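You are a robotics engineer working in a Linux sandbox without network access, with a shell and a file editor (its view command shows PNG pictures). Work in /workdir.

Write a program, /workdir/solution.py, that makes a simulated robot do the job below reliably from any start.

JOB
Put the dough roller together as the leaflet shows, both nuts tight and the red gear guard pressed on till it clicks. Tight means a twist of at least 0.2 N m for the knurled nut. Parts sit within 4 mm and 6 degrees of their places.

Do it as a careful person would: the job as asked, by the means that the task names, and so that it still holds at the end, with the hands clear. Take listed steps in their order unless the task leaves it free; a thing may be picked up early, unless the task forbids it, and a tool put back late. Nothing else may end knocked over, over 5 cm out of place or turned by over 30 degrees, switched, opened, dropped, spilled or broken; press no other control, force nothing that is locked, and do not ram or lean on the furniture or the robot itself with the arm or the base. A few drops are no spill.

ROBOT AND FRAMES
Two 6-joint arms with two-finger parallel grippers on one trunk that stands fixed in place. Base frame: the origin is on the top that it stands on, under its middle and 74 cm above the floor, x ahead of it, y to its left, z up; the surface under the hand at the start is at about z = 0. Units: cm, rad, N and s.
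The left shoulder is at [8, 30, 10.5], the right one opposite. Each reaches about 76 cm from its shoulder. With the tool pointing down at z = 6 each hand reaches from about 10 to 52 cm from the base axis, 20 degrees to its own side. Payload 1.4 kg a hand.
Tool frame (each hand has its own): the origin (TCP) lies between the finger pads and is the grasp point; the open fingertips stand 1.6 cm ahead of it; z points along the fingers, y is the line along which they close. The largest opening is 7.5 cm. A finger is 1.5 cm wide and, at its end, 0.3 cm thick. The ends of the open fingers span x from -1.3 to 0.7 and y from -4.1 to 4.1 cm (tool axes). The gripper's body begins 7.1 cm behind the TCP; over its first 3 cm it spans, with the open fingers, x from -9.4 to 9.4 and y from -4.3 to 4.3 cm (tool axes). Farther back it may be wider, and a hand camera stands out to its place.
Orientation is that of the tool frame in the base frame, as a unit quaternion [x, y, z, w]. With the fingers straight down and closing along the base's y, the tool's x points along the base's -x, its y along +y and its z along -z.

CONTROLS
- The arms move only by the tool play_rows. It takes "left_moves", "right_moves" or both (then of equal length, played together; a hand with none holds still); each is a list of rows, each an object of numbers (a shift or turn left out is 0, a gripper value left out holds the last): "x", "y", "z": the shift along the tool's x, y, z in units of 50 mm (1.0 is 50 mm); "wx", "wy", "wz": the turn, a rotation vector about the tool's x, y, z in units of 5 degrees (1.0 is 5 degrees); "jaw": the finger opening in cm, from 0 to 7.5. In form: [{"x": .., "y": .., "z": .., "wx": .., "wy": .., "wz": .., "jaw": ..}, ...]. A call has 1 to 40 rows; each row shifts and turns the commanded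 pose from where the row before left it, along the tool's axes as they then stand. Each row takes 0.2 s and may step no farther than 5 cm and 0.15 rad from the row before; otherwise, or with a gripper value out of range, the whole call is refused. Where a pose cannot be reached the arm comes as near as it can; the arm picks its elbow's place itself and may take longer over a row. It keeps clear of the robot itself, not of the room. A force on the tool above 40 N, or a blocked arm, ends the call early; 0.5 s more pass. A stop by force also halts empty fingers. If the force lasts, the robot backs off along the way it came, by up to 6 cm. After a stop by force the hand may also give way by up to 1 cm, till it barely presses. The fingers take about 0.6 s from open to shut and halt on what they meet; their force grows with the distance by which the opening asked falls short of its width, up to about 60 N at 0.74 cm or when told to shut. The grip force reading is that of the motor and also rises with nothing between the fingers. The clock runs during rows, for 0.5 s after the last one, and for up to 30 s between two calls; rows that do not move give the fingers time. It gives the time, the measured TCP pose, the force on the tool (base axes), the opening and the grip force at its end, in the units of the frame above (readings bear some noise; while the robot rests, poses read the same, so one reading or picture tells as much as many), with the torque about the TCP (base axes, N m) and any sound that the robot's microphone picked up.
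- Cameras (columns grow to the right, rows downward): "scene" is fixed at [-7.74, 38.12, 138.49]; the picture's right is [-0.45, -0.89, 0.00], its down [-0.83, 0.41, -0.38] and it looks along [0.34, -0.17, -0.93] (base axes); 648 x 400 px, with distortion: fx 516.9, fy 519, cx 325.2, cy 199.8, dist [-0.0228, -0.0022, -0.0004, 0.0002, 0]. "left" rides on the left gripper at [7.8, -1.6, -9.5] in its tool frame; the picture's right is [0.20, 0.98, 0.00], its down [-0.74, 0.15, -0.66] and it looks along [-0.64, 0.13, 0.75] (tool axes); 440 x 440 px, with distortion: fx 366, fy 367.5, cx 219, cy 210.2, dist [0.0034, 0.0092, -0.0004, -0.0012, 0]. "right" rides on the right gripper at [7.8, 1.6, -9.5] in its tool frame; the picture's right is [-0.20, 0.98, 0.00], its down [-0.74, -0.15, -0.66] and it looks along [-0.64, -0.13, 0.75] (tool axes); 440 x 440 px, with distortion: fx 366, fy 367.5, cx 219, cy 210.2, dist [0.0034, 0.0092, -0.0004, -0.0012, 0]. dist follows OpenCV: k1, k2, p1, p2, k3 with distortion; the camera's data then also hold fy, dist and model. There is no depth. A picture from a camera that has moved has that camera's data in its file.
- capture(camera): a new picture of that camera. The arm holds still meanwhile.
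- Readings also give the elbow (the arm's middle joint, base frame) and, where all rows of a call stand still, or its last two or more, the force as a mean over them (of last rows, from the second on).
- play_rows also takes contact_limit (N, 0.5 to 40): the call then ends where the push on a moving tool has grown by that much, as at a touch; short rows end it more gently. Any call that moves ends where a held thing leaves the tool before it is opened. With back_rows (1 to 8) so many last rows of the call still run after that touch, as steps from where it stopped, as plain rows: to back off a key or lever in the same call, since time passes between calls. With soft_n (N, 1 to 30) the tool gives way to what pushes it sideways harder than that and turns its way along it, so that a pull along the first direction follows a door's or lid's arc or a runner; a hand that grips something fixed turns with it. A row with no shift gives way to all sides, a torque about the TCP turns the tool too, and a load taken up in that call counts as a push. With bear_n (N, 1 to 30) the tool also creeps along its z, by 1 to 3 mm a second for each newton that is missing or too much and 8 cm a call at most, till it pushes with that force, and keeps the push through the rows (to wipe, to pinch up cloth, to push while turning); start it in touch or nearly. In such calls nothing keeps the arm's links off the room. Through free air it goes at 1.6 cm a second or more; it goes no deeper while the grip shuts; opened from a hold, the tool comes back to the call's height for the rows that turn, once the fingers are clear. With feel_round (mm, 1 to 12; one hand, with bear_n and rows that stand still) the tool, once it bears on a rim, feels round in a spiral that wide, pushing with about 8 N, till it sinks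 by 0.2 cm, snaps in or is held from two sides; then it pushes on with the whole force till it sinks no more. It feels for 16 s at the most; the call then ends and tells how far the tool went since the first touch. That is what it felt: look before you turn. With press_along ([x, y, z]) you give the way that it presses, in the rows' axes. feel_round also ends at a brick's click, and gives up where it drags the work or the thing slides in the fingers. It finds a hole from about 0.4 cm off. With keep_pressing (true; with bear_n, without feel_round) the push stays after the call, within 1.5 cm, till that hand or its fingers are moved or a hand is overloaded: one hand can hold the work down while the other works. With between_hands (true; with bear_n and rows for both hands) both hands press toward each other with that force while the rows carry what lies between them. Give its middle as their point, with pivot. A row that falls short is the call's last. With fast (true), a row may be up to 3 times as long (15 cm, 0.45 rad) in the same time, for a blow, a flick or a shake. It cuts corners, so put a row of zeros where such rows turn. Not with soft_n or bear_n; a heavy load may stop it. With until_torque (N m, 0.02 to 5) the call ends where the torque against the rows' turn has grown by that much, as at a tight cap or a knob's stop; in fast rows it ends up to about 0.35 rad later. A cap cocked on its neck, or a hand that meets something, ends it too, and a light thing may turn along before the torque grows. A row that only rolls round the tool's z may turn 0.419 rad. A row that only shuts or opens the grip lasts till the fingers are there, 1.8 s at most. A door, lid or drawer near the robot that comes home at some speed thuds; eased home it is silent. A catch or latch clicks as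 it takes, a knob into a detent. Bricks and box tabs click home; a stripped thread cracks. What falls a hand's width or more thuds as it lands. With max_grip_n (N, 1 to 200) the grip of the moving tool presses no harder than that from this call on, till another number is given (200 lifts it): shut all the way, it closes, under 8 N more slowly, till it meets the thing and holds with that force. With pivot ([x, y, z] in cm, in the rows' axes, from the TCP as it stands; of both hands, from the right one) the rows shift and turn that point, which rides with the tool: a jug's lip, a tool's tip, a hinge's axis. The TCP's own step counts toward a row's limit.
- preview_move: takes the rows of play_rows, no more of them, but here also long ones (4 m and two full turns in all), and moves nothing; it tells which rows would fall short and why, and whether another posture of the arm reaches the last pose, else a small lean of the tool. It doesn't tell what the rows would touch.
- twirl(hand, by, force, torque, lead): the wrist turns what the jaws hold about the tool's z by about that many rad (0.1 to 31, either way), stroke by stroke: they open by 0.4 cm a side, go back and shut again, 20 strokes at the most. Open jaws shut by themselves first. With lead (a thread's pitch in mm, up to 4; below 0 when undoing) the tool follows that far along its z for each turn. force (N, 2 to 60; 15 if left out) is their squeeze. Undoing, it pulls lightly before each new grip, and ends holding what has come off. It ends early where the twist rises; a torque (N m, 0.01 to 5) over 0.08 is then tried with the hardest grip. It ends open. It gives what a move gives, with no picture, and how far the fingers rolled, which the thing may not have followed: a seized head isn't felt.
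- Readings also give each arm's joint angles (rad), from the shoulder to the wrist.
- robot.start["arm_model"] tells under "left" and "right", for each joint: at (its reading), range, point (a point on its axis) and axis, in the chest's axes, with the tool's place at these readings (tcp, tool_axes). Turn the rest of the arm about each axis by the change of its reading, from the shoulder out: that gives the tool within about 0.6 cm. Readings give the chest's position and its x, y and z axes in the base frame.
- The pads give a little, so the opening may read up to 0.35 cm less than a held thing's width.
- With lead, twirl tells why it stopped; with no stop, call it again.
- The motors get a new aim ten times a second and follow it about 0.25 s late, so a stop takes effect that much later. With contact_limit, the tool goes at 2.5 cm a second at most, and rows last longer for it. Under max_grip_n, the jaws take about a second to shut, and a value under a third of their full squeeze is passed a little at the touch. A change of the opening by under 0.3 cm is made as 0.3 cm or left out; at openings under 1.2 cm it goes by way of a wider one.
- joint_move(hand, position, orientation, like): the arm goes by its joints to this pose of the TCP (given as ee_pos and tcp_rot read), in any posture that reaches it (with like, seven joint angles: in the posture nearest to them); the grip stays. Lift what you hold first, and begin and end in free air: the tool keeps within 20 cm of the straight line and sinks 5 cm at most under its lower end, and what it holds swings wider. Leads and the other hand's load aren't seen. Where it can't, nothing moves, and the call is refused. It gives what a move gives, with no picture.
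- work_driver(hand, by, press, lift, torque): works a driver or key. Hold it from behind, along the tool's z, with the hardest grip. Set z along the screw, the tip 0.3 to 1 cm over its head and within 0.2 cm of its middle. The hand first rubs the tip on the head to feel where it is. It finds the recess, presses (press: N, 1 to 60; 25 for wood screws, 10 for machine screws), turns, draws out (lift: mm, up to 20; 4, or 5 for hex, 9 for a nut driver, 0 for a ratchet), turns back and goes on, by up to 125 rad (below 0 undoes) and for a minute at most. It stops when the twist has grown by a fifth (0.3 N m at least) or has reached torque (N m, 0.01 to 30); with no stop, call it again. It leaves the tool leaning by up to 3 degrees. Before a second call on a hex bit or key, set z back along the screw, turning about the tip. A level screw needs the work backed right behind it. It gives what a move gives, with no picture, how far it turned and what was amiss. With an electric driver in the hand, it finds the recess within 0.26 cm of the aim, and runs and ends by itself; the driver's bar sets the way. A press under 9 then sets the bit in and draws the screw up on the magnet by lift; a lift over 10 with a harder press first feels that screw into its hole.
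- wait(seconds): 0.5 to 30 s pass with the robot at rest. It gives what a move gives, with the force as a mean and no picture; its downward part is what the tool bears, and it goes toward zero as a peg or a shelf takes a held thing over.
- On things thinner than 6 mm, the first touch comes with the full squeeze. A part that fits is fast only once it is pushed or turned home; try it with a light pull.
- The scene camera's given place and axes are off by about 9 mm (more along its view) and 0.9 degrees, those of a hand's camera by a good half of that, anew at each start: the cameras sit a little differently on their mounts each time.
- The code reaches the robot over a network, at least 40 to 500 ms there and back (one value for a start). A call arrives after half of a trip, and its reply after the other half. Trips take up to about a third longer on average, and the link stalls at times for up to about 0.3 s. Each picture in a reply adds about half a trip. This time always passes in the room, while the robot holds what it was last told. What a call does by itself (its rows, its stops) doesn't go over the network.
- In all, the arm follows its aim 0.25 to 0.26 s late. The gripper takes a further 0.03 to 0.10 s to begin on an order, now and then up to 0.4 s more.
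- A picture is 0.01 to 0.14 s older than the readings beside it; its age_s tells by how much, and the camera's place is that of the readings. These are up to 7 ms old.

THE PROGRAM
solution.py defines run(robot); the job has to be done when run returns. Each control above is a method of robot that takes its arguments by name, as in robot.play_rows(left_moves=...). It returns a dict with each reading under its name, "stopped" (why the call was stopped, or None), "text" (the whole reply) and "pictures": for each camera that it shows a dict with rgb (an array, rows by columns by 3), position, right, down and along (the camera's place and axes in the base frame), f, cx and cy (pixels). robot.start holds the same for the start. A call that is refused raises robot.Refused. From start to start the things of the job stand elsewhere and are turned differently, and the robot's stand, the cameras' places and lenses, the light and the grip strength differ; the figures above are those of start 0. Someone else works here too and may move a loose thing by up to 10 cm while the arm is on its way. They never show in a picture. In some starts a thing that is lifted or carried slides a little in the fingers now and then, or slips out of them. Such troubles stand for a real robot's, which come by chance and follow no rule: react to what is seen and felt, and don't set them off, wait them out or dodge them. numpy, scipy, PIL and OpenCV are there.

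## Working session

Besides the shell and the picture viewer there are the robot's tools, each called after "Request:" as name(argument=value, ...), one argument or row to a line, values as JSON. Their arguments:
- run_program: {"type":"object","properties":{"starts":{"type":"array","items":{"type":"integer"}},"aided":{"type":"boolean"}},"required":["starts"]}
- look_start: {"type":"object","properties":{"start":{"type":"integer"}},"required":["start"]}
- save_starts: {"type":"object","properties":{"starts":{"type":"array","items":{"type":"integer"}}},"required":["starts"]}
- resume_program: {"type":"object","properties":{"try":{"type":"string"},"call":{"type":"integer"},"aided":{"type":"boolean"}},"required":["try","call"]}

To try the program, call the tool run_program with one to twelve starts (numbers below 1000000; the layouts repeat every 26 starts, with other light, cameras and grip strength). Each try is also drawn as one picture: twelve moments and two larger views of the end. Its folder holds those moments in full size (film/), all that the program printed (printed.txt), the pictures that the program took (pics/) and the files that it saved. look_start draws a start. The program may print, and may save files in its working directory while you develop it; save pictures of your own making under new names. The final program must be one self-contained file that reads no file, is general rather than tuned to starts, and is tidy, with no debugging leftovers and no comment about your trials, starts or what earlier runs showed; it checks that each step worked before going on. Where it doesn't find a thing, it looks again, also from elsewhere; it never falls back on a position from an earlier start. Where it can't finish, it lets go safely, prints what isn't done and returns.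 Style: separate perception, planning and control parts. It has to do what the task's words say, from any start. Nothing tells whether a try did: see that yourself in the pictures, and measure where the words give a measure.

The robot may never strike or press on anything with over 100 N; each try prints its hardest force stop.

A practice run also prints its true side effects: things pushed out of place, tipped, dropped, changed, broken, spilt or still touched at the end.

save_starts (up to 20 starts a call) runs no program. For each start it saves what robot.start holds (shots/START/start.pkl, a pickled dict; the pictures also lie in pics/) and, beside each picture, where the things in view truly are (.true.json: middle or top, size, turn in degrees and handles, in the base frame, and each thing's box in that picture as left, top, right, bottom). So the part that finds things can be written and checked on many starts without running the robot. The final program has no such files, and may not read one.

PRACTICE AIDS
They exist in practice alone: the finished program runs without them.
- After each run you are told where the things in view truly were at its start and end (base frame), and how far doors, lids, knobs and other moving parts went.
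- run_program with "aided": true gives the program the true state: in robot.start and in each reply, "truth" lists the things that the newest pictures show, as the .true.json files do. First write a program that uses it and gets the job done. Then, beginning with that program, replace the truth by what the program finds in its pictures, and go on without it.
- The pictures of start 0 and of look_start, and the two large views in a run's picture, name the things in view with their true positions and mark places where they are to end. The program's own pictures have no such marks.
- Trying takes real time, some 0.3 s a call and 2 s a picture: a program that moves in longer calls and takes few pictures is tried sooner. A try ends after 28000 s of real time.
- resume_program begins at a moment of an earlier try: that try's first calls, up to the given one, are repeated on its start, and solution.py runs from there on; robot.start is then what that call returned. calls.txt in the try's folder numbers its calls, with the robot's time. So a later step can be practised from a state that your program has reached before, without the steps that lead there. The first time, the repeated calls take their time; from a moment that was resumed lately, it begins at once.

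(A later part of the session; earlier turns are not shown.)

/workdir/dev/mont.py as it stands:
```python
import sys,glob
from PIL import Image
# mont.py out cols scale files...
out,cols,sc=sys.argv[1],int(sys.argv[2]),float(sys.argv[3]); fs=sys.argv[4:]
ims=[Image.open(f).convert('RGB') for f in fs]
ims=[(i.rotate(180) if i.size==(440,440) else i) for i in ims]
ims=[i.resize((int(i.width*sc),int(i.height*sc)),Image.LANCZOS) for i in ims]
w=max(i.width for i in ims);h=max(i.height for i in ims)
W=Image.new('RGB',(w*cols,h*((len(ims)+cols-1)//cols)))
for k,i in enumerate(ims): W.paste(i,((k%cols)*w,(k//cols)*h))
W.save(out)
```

View /tmp/m.png

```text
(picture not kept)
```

```bash
cd /workdir; cat src/j_arms.py src/e_calibration.py src/f_world.py
```

```text
# ======================================================================================
# Control: moving the arms
# ======================================================================================

OUT_OF_REACH = 'out of reach'


def row_for(step):
    return dict(zip(('x', 'y', 'z', 'wx', 'wy', 'wz'), map(float, np.r_[step[:3] / 5, step[3:] / (5 * DEG)])))


def rows_between(A, B):
    shift, turn = distance(A, B)
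    poses = [blend(A, B, t) for t in np.linspace(0, 1, int(max(shift / 4.8, turn / 0.145)) + 2)]
    return [row_for(step_to(a, b)) for a, b in zip(poses, poses[1:])]


def paced(count):
    """Shares of a way of `count` full steps, with shorter steps at both ends."""
    rows = int(np.ceil(count)) + 3
    steps = np.minimum(np.minimum(np.arange(1, rows + 1), np.arange(rows, 0, -1)), 3.0)
    return np.cumsum(steps) / steps.sum()


class Arms:
    """Moves the arms. Every move starts from the measured pose, so an error left by one is made good by the next."""

    def __init__(self, robot, world):
        self.robot, self.world, self.read, self.asked, self.forces, self.sounds = robot, world, {}, {}, {}, ''
        self.take(robot.start)

    def take(self, reply):
        self.sounds += str(reply.get('heard') or '')
        for side in SIDES:
            self.world.openings[side], self.forces[side] = reply[side + '_opening'], np.array(reply[side + '_contact_force'])
            self.world.postures[side] = np.delete(reply[side + '_joint angles'], 2)
            self.note(side, pose(reply[side + '_ee_pos'], Rotation.from_quat(reply[side + '_tcp_rot']).as_matrix()))

    def note(self, side, read):
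        """Takes in the tool's pose as it reads, which tells the joint angles more finely than their own readings do."""
        self.read[side], posture = read, posture_for(side, read)
        if np.abs(posture - self.world.postures[side]).max() < 0.05:
            self.world.postures[side] = posture
        self.world.refresh()

    def send(self, side, rows, **options):
        try:
            reply = self.robot.play_rows(**{side + '_moves': rows}, **options)
        except self.robot.Refused as refusal:
            raise Setback('a move was refused: %s' % refusal)
        self.take(reply)
        hold = self.world.holds[side]
        if hold and self.world.openings[side] < min(0.4 * hold.width, 0.5):
            self.world.drop(side)
            raise Lost('the %s slipped out of the fingers' % hold.thing.kind.name)
        return reply

    def play(self, side, poses, jaw=None, pressing=False, **options):
        """Takes the tool through poses, given as they are to read. Returns why it stopped early, if it did.
        After `pressing`, the next move starts from the last pose asked."""
        start = self.asked.pop(side, self.read[side])
        rows = [row for a, b in zip([start] + poses, poses) for row in rows_between(a, b)]
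        if jaw is not None:
            rows[0]['jaw'] = float(jaw)
        for k in range(0, len(rows), 40):
            reply = self.send(side, rows[k:k + 40], **options)
            if reply['stopped']:
                return reply['stopped']
            if any(OUT_OF_REACH in key for key in reply):
                return OUT_OF_REACH
        if pressing:
            self.asked[side] = poses[-1]
        return None

    def come_to_rest(self, side):
        """A nearly straight arm goes on drifting for a second after a move."""
        if self.world.postures[side][2] < 36 * DEG:
            self.take(self.robot.wait(seconds=1.2))

    def set_jaw(self, side, opening, **options):
        self.send(side, [{'jaw': float(opening)}, {}], **options)

    def shut_on(self, side, width, squeeze=200):
        """Shuts the fingers. Returns whether they have met something of this width."""
        self.set_jaw(side, 0, max_grip_n=squeeze)
        return max(width - 0.55, 0.4 * width) < self.world.openings[side] < width + 0.3

    def follow(self, side, postures, jaw=None):
        """Goes along straight lines in joint space."""
        poses = []
        for a, b in zip([self.world.postures[side], *postures], postures):
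            tools = tool_at(side, np.linspace(a, b, 9))
            shift, turn = 8 * np.max([distance(*pair) for pair in zip(tools, tools[1:])], 0)
            poses += list(tool_at(side, a + paced(max(shift / 3.5, turn / 0.13))[:, None] * (b - a)))
        return self.play(side, poses, jaw)

    def is_at(self, side, posture):
        shift, turn = distance(self.read[side], tool_at(side, posture))
        return shift < 1.5 and turn < 4 * DEG

    def travel(self, side, goal, jaw=None):
        """Goes to a posture by a free path. The jaws move on the way if there is room at its start, or else at its end."""
        if goal is None:
            raise Setback('the %s arm does not reach' % side)
        world = self.world
        early = jaw if jaw and Surroundings(world, side).gaps(world.postures[side][None], FULL_OPENING)[0] > 1.5 else None
        for _ in range(5):
            stopped = self.follow(side, find_path(world, side, goal, early or world.openings[side]), early)
            if stopped and stopped != OUT_OF_REACH:
                raise Setback('the %s arm was stopped: %s' % (side, stopped))
            if self.is_at(side, goal):
                if jaw and abs(world.openings[side] - jaw) > 0.3:
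                    self.set_jaw(side, jaw)
                return
        raise Setback('the %s arm fell short' % side)

    def travel_to(self, side, T, jaw=None):
        self.travel(side, eased(self.world, side, T), jaw)

    def park(self, side, outward=65 * DEG):
        goal = parking(self.world, side, outward)
        if not self.is_at(side, goal):
            self.travel(side, goal)

    def reading_for(self, side, T):
        """How the tool's pose reads when it truly is T or, if that lies just beyond reach, T with a slight lean."""
        posture = self.world.calibration.posture(side, T)
        if self.world.leeway(side, posture) < -0.02:
            posture = eased(self.world, side, T, leans=LEANS[LEANS < 2 * SLIGHT_LEAN])
        if posture is None:
            raise Setback('the %s arm does not reach' % side)
        return tool_at(side, posture)

    def glide(self, side, T, pace=1.5, **options):
        """Goes to a true pose in a straight line, by `pace` cm a row at most."""
        start, goal = self.read[side], self.reading_for(side, T)
        shift, turn = distance(start, goal)
        count = int(max(shift / pace, turn / 0.07)) + 1
        return self.play(side, [blend(start, goal, (k + 1) / count) for k in range(count)], **options)

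    def settle(self, side, T, limit=None):
        """Goes to a pose, by feel if a limit is given, and again while friction leaves the tool off it. Returns the miss."""
        for _ in range(3):
            free = self.feel_to(side, T, limit) if limit else not self.glide(side, T)
            miss = distance(self.world.tool(side), T)[0]
            if miss < 0.35 or not free:
                break
        return miss

    def reaches(self, side, T):
        return self.world.leeway(side, self.world.calibration.posture(side, T)) > 0.04

    def within_reach(self, side, T, about=None):
        """The tool pose T, leant where the arm would not reach it otherwise; if nothing helps, the pose that the tool has."""
        goal = eased(self.world, side, T, about)
        return self.world.tool(side) if goal is None else self.world.calibration.true_tool(side, goal)

    def rise(self, side, height):
        """Draws the tool back upward."""
        T = self.world.tool(side)
        self.through(side, [self.within_reach(side, backed_off(T, h)) for h in np.linspace(0, height, int(height / 1.2) + 2)[1:]])

    def through(self, side, poses, **options):
        return self.play(side, [self.reading_for(side, T) for T in poses], **options)

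    def feel_to(self, side, T, limit, pace=0.5):
        """Glides until something stops the tool. The joints' friction can feign a touch, so it tries again while it gets on."""
        for attempt in range(5):
            before = self.world.tool(side)
            if not self.glide(side, T, pace, contact_limit=limit):
                return True
            if attempt and distance(before, self.world.tool(side))[0] < 0.2:
                break
        return False

    def tap(self, side, T, way, depth, stir=0.0):
        """Shakes the joints' friction off just short of the pose T, then goes `depth` beyond it along a way. With `stir`
        it goes on in a spiral that wide, so that a part that has landed beside its hole finds it."""
        fading, share = np.linspace(0.9, 0, 10), np.linspace(0, 1, 21 if stir else 1)[1:]
        shifts = [(0, 0, -0.3)] * 2 + [(0.55 * f * np.cos(14 * f), 0.55 * f * np.sin(14 * f), -0.3) for f in fading]
        shifts += [(0, 0, z) for z in np.linspace(-0.3, depth, 8)[1:]]
        shifts += [(stir * min(1, 2 * s, 6 - 6 * s) * np.cos(18 * s), stir * min(1, 2 * s, 6 - 6 * s) * np.sin(18 * s), depth) for s in share]
        across, start = unit(np.cross(way, Y + Z)), self.reading_for(side, T)
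        poses = np.array([shifted(start, shift) for shift in shifts @ np.array([across, np.cross(across, way), way])])
        within = self.world.leeway(side, posture_for(side, poses)) > -0.025
        return self.play(side, list(poses[within]) or [start], pressing=True)

    def press_to_click(self, side, most):
        """Presses down harder and harder, up to a force, and keeps the tool from drifting aside. Returns whether it clicked."""
        start, self.sounds = self.read[side], ''
        for _ in range(10):
            drift = ((self.read[side] - start)[:3, 3] * [1, 1, 0]).clip(-0.3, 0.3)
            stopped = self.play(side, [shifted(self.asked.get(side, self.read[side]), -0.6 * UP - 0.6 * drift)], pressing=True)
            if 'snap' in self.sounds or 'click' in self.sounds:
                return True
            if stopped or self.forces[side][2] > most:
                break
        return False

    def unload(self, side):
        """Stops pressing, and stays where the tool is."""
        if side in self.asked:
            self.play(side, [self.read[side]])


# ======================================================================================
# Perception: where the hands truly are
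# ======================================================================================

@dataclass(eq=False)
class View:
    """The frame's pose in the tool's axes at some joint readings. `place` is where the frame stood, if it may have moved since."""
    side: str
    posture: np.ndarray
    seen: np.ndarray
    weight: np.ndarray
    place: np.ndarray = None


class Calibration:
    """Learns each arm's joint offsets and the shift of its foot from its camera's views of the frame."""

    SPREAD = np.r_[np.array([0.6, 0.7, 0.5, 2.0, 1.3, 2.6]) * DEG, 0.45, 0.3, 0.12]
    FRAME_SPREAD = np.array([0.3, 0.3, 1.5 * DEG])
    TOOL_SAG = pose((-0.12, 0.0, -0.15))
    PIVOT = pose((0, 0, 8))
    SLOP = np.diag(np.r_[[0.06] * 3, [0.1 * DEG] * 3] ** 2)

    def __init__(self):
        self.errors = {side: np.zeros(9) for side in SIDES}
        self.start_over(np.eye(4))

    def start_over(self, frame):
        """Begins anew from the pose at which the frame has been found."""
        self.found_at, self.frame_error, self.views = np.array([*frame[:2, 3], yaw_of(frame)]), np.zeros(3), []

    def true_tool(self, side, q, errors=None):
        errors = self.errors[side] if errors is None else errors
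        return pose(errors[6:]) @ tool_at(side, q + errors[:6]) @ self.TOOL_SAG

    def posture(self, side, T):
        """The joint readings at which the tool truly has this pose (or these poses)."""
        errors = self.errors[side]
        return posture_for(side, pose(-errors[6:]) @ T @ inv(self.TOOL_SAG)) - errors[:6]

    def doubt_frame(self):
        """The frame may have been pushed: the views so far still tell about the arms, but new ones are to find its place."""
        for view in self.recent:
            view.place = self.frame
        self.found_at, self.frame_error = self.found_at + self.frame_error, np.zeros(3)

    def is_sound(self, side):
        return sum(view.side == side for view in self.views) >= 3 and len(self.recent) >= 2

    @property
    def recent(self):
        return [view for view in self.views if view.place is None]

    @property
    def frame(self):
        return flat_pose(*self.found_at + self.frame_error)

    def add(self, side, q, seen, information):
        """Takes in the frame's pose in the tool's axes, as seen at the joint readings q. Of many views from
        nearly one posture, only the newest counts."""
        spread = np.linalg.inv(carried(information, self.PIVOT) + np.eye(6)) + self.SLOP
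        self.views = [view for view in self.views if view.side != side or np.abs(view.posture - q).max() > 4 * DEG]
        self.views.append(View(side, q, seen @ self.PIVOT, np.linalg.cholesky(np.linalg.inv(spread)).T))
        self.solve()

    def solve(self):
        sides, postures, seen, weights = (np.array([getattr(view, name) for view in self.views])
                                          for name in ('side', 'posture', 'seen', 'weight'))
        recent = np.array([view.place is None for view in self.views])
        from_frame = np.array([np.eye(4) if view.place is None else inv(view.place @ self.PIVOT) for view in self.views])

        def misfit(x):
            tools = np.zeros_like(seen)
            for side, errors in zip(SIDES, x[:18].reshape(2, 9) * self.SPREAD):
                tools[sides == side] = self.true_tool(side, postures[sides == side], errors)
            from_frame[recent] = inv(flat_pose(*self.found_at + x[18:] * self.FRAME_SPREAD) @ self.PIVOT)
            D = from_frame @ tools @ seen
            steps = np.c_[D[:, :3, 3], Rotation.from_matrix(D[:, :3, :3]).as_rotvec()]
            return np.r_[np.einsum('nij,nj->ni', weights, steps).ravel(), x]

        x = np.r_[np.concatenate([self.errors[side] / self.SPREAD for side in SIDES]), self.frame_error / self.FRAME_SPREAD]
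        for loss in ('linear', 'soft_l1'):
            x = least_squares(misfit, x, loss=loss, f_scale=2.5, max_nfev=10).x
        self.errors = dict(zip(SIDES, x[:18].reshape(2, 9) * self.SPREAD))
        self.frame_error = x[18:] * self.FRAME_SPREAD


# ======================================================================================
# What is known
# ======================================================================================

class Setback(Exception):
    """Something did not work out; the job takes stock and tries again in another way."""


class Lost(Setback):
    """A part is no longer where it was; the job takes stock and goes after it."""


@dataclass(eq=False)
class Hold:
    """A thing between the fingers, and its pose in the tool's axes. `bias` is by how much it seems to be off a place on
    the frame when it is truly there."""
    thing: Thing
    pose: np.ndarray
    width: float
    bias: np.ndarray = field(default_factory=lambda: np.zeros(3))


class World:
    """What is known about the robot and the things around it. `seated` tells which thing each step has put on the frame,
    `slack` how far those that are not yet fast stand above their seats, `strayed` where a part of a kind was lost,
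    and `spots` where the bare table is within reach."""

    def __init__(self):
        self.calibration = Calibration()
        self.things, self.seated, self.slack, self.strayed = [], {}, {}, {}
        self.postures, self.openings, self.holds = {}, {}, dict.fromkeys(SIDES)
        self.outline, self.spots, self.setbacks = None, None, 0

    def dice(self, seed=0):
        """Random numbers for planning, which come out differently after each setback."""
        return np.random.default_rng([seed, self.setbacks])

    @property
    def frame(self):
        return next((thing for thing in self.things if thing.kind is FRAME), None)

    def tool(self, side):
        return self.calibration.true_tool(side, self.postures[side])

    def leeway(self, side, postures):
        """The leeway of joints that read like this, whether their stops are met as they read or as they truly stand."""
        return np.minimum(leeway(postures), leeway(postures + self.calibration.errors[side][:6]) + 0.03)

    def seat(self, step):
        return shifted(self.frame.pose @ step.seat, UP * self.slack.get(step, 0))

    def is_done(self, step):
        return step in self.seated and step not in self.slack

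    def open_steps(self, kind):
        return [step for stage in STAGES for step in stage if step.kind is kind and step not in self.seated]

    def due_before(self, kind):
        """The parts that are yet to go on the frame before those of a kind do, as they will sit there."""
        earlier = itertools.takewhile(lambda stage: stage[0].kind is not kind, STAGES)
        return [Thing(step.kind, self.seat(step)) for stage in earlier for step in stage if step not in self.seated]

    def is_held(self, thing):
        return any(hold and hold.thing is thing for hold in self.holds.values())

    def is_on_base(self, thing):
        """Whether a part has fallen on the frame's base."""
        over = self.frame and depth_within(apply(self.frame.pose, BASE_CORNERS)[:, :2], thing.middle) > 0
        return bool(over and thing.kind.grips and thing.lowest < BASE_TOP + 0.8)

    def loose(self, kind=None):
        """The things of a kind, or the parts of any kind, that are not yet on the frame."""
        return [thing for thing in self.things
                if (thing.kind is kind if kind else thing.kind.grips) and thing not in self.seated.values()]

    def missing(self):
        return [kind for group in BY_SIZE for kind in group for _ in range(kind.count - sum(t.kind is kind for t in self.things))]

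    def add(self, kind, T):
        self.things.append(Thing(kind, T))
        if kind is FRAME:
            self.calibration.start_over(T)
            self.refresh()

    def set_in(self, step, thing):
        self.seated[step] = thing
        if step.kind is NUT:
            self.slack[step] = step.catch

    def unseat(self, step):
        self.slack.pop(step, None)
        return self.seated.pop(step)

    def lose(self, thing):
        self.things.remove(thing)
        self.strayed[thing.kind] = thing.middle

    def drop(self, side):
        """Takes it that the held thing has fallen straight down, until a picture tells better."""
        thing, self.holds[side] = self.holds[side].thing, None
        thing.pose, thing.exact = shifted(thing.pose, -UP * thing.lowest), False
        thing.pose = shifted(thing.pose, UP * BASE_TOP * self.is_on_base(thing))
        self.strayed[thing.kind] = thing.middle

    def refresh(self):
        """Lets the frame follow the calibration, the seated parts the frame and the held ones their hands."""
        if self.frame:
            self.frame.pose = self.calibration.frame
            for step, thing in self.seated.items():
                thing.pose = self.seat(step)
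        for side, hold in self.holds.items():
            if hold:
                hold.thing.pose = self.tool(side) @ hold.pose
```

```bash
cd /workdir; python dev/mont.py /tmp/m.png 4 0.8 runs/048_start2016/ov/{75,99,107,111,127,132,162,177}.jpg; sed -n 215,300p runs/048_start2016/log.txt; cat runs/048_start2016/printed.txt | tail -30
```

```text
  #195 l {'max_grip_n': 200}  [47.39, 40.6, 2.48] F [-1.8, 0.1, 3.0] M [0.01, -0.2, -0.01] o 3.95 
  #196 felt miss [-1.03 -0.37 -1.92] [ 0.1  0.6 -4. ]
  #197 held True 0.67/258 [   1.22    0.      0.64 -177.18   -0.2    31.58]
  #202 held True 0.50/261 [   0.97    0.03    0.82 -177.63   -0.61   28.64]
     off z12.4 [-0.83 -2.53  1.9 ] 6.4deg frame 0.61/281 F [ 8.   9.  -6.7]
  #204 held True 0.68/249 [   1.23    0.03    0.69 -177.45   -1.44   29.19]
     off z12.4 [0.75 3.95 1.3 ] 2.0deg frame 0.13/256 F [ 7.  11.3 -6.1]
  #206 held True 0.72/249 [   1.23    0.03    0.69 -177.45   -1.44   29.19]
     off z12.4 [0.18 3.7  0.32] 6.8deg frame 0.17/246 F [ 2.1  4.1 -0.3]
  #208 held True 0.75/243 [   1.25    0.03    0.69 -177.65   -1.33   27.98]
     off z12.4 [0.1  3.25 0.29] 6.2deg frame 0.17/310 F [-3.6  0.7  0.4]
  #210 tap 
  #211 held True 0.76/234 [   1.26    0.02    0.71 -177.87   -1.16   26.64]
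     off z9.1 [-0.06  2.4   3.53] 6.4deg frame 0.15/319 F [-9.6 -2.8  7.5]
  #213 held True 0.73/234 [   1.26    0.02    0.71 -177.87   -1.16   26.64]
     off z12.4 [0.02 2.53 0.26] 7.0deg frame 0.17/337 F [-7.6 -1.   2.4]
  #215 held True 0.50/251 [   1.03    0.03    0.86 -178.27   -0.9    23.88]
     off z12.4 [-0.31  2.38  0.23] 6.4deg frame 0.16/335 F [-13.5   1.2   1.4]
  #217 held True 0.52/240 [   1.03    0.03    0.88 -178.49   -0.98   22.12]
     off z12.4 [-0.43  2.01  0.25] 5.1deg frame 0.19/329 F [-11.   -7.2   4.7]
  #219 held True 0.47/238 [   1.04    0.04    0.91 -178.61   -0.89   21.18]
     off z12.4 [-0.65  0.37  0.23] 2.5deg frame 0.21/275 F [-10.1  -9.7   5.2]
  #221 tap 
  #222 held True 0.41/270 [   0.58    0.07    1.21 -179.37    0.2    14.04]
     off z9.1 [-0.93 -0.59  2.92] 6.4deg frame 0.14/251 F [-12.9  -9.8   8.4]
  #224 held True 0.40/268 [   0.58    0.07    1.21 -179.37    0.2    14.04]
     off z12.4 [-0.91 -0.67 -0.33] 6.2deg frame 0.17/249 F [-15.6  -5.   -1.8]
  #226 held True 0.41/261 [   0.56    0.06    1.21 -179.42   -0.15   13.13]
     off z12.4 [-0.7  -0.72 -0.07] 2.6deg frame 0.13/229 F [-16.3  -1.7  -3.1]
  #228 held True 0.40/264 [   0.56    0.06    1.21 -179.42   -0.15   13.13]
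     off z12.4 [-0.62 -0.68 -0.  ] 2.0deg frame 0.12/221 F [-10.2  -7.1   1.3]
  #230 held True 0.40/265 [   0.56    0.07    1.23 -179.51    0.28   12.21]
     off z12.4 [-0.53 -0.67 -0.04] 2.3deg frame 0.19/265 F [ -5.6 -11.1   4.5]
  #231 l {}  [27.38, -4.29, 13.48] F [-7.1, -9.5, 2.1] M [-0.44, 0.0, -0.51] o 3.95 {'left hand out of reach, approached as far as the arm can': 'row 1 (row 1: joint 4 at its end (1 is at the shoulder); short by 0.4 cm and 0.017 rad)'}
  #232 tap 0.6
  #232 l {}  [27.37, -4.26, 13.45] F [-7.0, -8.4, 2.0] M [-0.41, -0.04, -0.48] o 3.95 {'left hand out of reach, approached as far as the arm can': 'row 1 (row 1: joint 4 at its end (1 is at the shoulder); short by 0.9 cm and 0.035 rad)'}
  #233 held True 0.40/260 [   0.62    0.06    1.24 -179.62    0.04   10.26]
     off z9.1 [-0.39 -0.67  3.12] 3.5deg frame 0.18/261 F [-7.  -8.4  2. ]
  #235 held True 0.50/225 [   0.78    0.05    1.19 -179.67   -0.35    9.01]
     off z12.4 [-0.21 -0.64 -0.14] 2.3deg frame 0.17/259 F [-8.3 -4.7 -0.6]
  #236 l {}  [27.37, -4.25, 13.45] F [-8.3, -7.6, 1.0] M [-0.47, -0.08, -0.48] o 3.95 {'left hand out of reach, approached as far as the arm can': 'row 1 (row 1: joint 4 at its end (1 is at the shoulder); short by 0.7 cm and 0.035 rad)'}
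  #237 held True 0.54/214 [   0.95    0.04    1.14 -179.71   -0.67    8.04]
     off z12.4 [-0.03 -0.66 -0.12] 2.0deg frame 0.18/221 F [-8.3 -7.6  1. ]
  #238 l {}  [27.35, -4.24, 13.44] F [-6.8, -8.9, 2.1] M [-0.44, -0.04, -0.49] o 3.95 {'left hand out of reach, approached as far as the arm can': 'row 1 (row 1: joint 4 at its end (1 is at the shoulder); short by 0.5 cm and 0.035 rad)'}
  #239 held True 0.67/169 [   0.95    0.04    1.14 -179.71   -0.67    8.04]
     off z12.4 [-0.01 -0.65 -0.13] 2.2deg frame 0.11/225 F [-6.8 -8.9  2.1]
  #240 l {}  [27.34, -4.22, 13.44] F [-5.5, -9.6, 3.4] M [-0.44, -0.04, -0.52] o 3.95 {'left hand out of reach, approached as far as the arm can': 'row 1 (row 1: joint 4 at its end (1 is at the shoulder); short by 0.5 cm and 0.035 rad)'}
  #241 held True 0.58/187 [   1.22    0.03    1.08 -179.77   -1.08    5.97]
     off z12.4 [ 0.3  -0.62 -0.13] 2.0deg frame 0.21/259 F [-5.5 -9.6  3.4]
  #242 l {}  [27.33, -4.19, 13.39] F [-7.8, -5.8, 0.6] M [-0.47, -0.08, -0.44] o 3.95 {'left hand out of reach, approached as far as the arm can': 'row 1 (row 1: joint 4 at its end (1 is at the shoulder); short by 0.6 cm and 0.035 rad)'}
  #243 tap 
  #243 l {}  [27.32, -4.2, 13.39] F [-7.9, -6.1, 2.1] M [-0.42, -0.08, -0.48] o 3.95 {'left hand out of reach, approached as far as the arm can': 'row 1 (row 1: joint 4 at its end (1 is at the shoulder); short by 0.9 cm and 0.035 rad)'}
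  #244 held True 0.65/171 [   1.26    0.02    1.09 -179.8    -1.11    4.71]
     off z9.1 [ 0.35 -0.61  3.08] 6.4deg frame 0.20/261 F [-7.9 -6.1  2.1]
  #246 held True 0.65/172 [   1.26    0.02    1.09 -179.8    -1.11    4.71]
     off z12.4 [ 0.35 -0.62 -0.2 ] 1.8deg frame 0.18/249 F [ -4.3 -11.6   3.1]
  #247 l {}  [27.34, -4.17, 13.38] F [-6.9, -7.7, 1.4] M [-0.42, -0.1, -0.46] o 3.95 {'left hand out of reach, approached as far as the arm can': 'row 1 (row 1: joint 4 at its end (1 is at the shoulder); short by 0.8 cm and 0.035 rad)'}
  #248 held True 0.65/172 [   1.26    0.02    1.09 -179.8    -1.11    4.71]
     off z12.4 [ 0.37 -0.62 -0.22] 1.8deg frame 0.13/244 F [-6.9 -7.7  1.4]
  #249 l {}  [27.31, -4.15, 13.33] F [-10.8, -1.2, -1.7] M [-0.39, -0.11, -0.45] o 3.95 {'left hand out of reach, approached as far as the arm can': 'row 1 (row 1: joint 4 at its end (1 is at the shoulder); short by 0.6 cm and 0.035 rad)'}
  #250 held True 0.65/174 [   1.24    0.02    1.11 -179.82   -1.05    3.63]
     off z12.4 [ 0.38 -0.6  -0.3 ] 1.8deg frame 0.15/251 F [-10.8  -1.2  -1.7]
  #251 l {}  [27.93, -2.76, 13.37] F [-5.0, -4.7, -0.1] M [-0.32, -0.12, -0.36] o 3.95 {'left hand out of reach, approached as far as the arm can': 'row 1 (row 1: joint 4 at its end (1 is at the shoulder); short by 0.7 cm and 0.035 rad)'}
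  #252 held True 0.63/177 [   1.21    0.02    1.29 -179.76   -0.62   -5.03]
     off z12.4 [ 1.34 -1.84 -0.44] 3.8deg frame 0.16/266 F [-5.  -4.7 -0.1]
  #254 tap 
  #254 l {}  [27.82, -2.86, 13.37] F [-2.2, -1.4, 1.0] M [-0.31, -0.06, -0.17] o 3.95 {'left hand out of reach, approached as far as the arm can': 'row 1 (row 1: joint 4 at its end (1 is at the shoulder); short by 2.3 cm and 0.087 rad)'}
  #255 held True 0.69/181 [   1.22    0.01    1.36 -179.61   -0.34   -8.75]
     off z9.1 [ 1.28 -1.73  2.82] 4.4deg frame 0.13/304 F [-2.2 -1.4  1. ]
  #256 felt miss [ 0.15  0.08 -0.51] [-0.5 -5.7  0.9]
  #257 held True 0.67/181 [   1.22    0.01    1.36 -179.61   -0.34   -8.75]
     off z12.4 [ 1.3  -1.82 -0.5 ] 5.1deg frame 0.12/311 F [-0.5 -5.7  0.9]
  #259 held True 0.68/180 [   1.22    0.01    1.36 -179.61   -0.34   -8.75]
     off z12.4 [ 1.14 -1.59 -0.4 ] 4.8deg frame 0.19/182 F [-5.3  7.1 -5.6]
  #261 held True 0.65/184 [   1.22    0.01    1.36 -179.61   -0.34   -8.75]
     off z12.4 [ 0.81 -0.43 -0.39] 2.4deg frame 0.13/294 F [-2.1  4.8 -5.9]
  #263 held True 0.64/181 [   1.22    0.01    1.36 -179.61   -0.34   -8.75]
     off z12.4 [ 0.75 -0.25 -0.26] 2.3deg frame 0.23/275 F [-3.1  6.3 -6.7]
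  #265 felt miss [-0.4   0.24  0.52] [-3.5  3.8 -3.8]
Setback: the plain roll has shifted too far in the fingers
  #265 free_hands False
  #266 felt miss [ 1.19 -1.12 -0.46] [ 3.4 -0.4 -2.5]
  #267 held True 0.72/180 [   1.16    0.01    1.33 -179.69   -0.1    -6.77]
  #270 held True 0.66/179 [   1.19    0.02    1.45 -179.45   -0.09  -11.45]
  #272 l {'contact_limit': 6} STOP:row 4 (left hand): touch [49.28, -15.55, 2.01] F [-0.6, 1.1, -0.3] M [0.05, 0.08, -0.04] o 3.91 
  #273 l {'contact_limit': 6} STOP:row 3 (left hand): touch [49.38, -15.54, 1.98] F [0.5, 0.2, -0.6] M [-0.01, 0.12, 0.03] o 3.91 
GAVE UP
```

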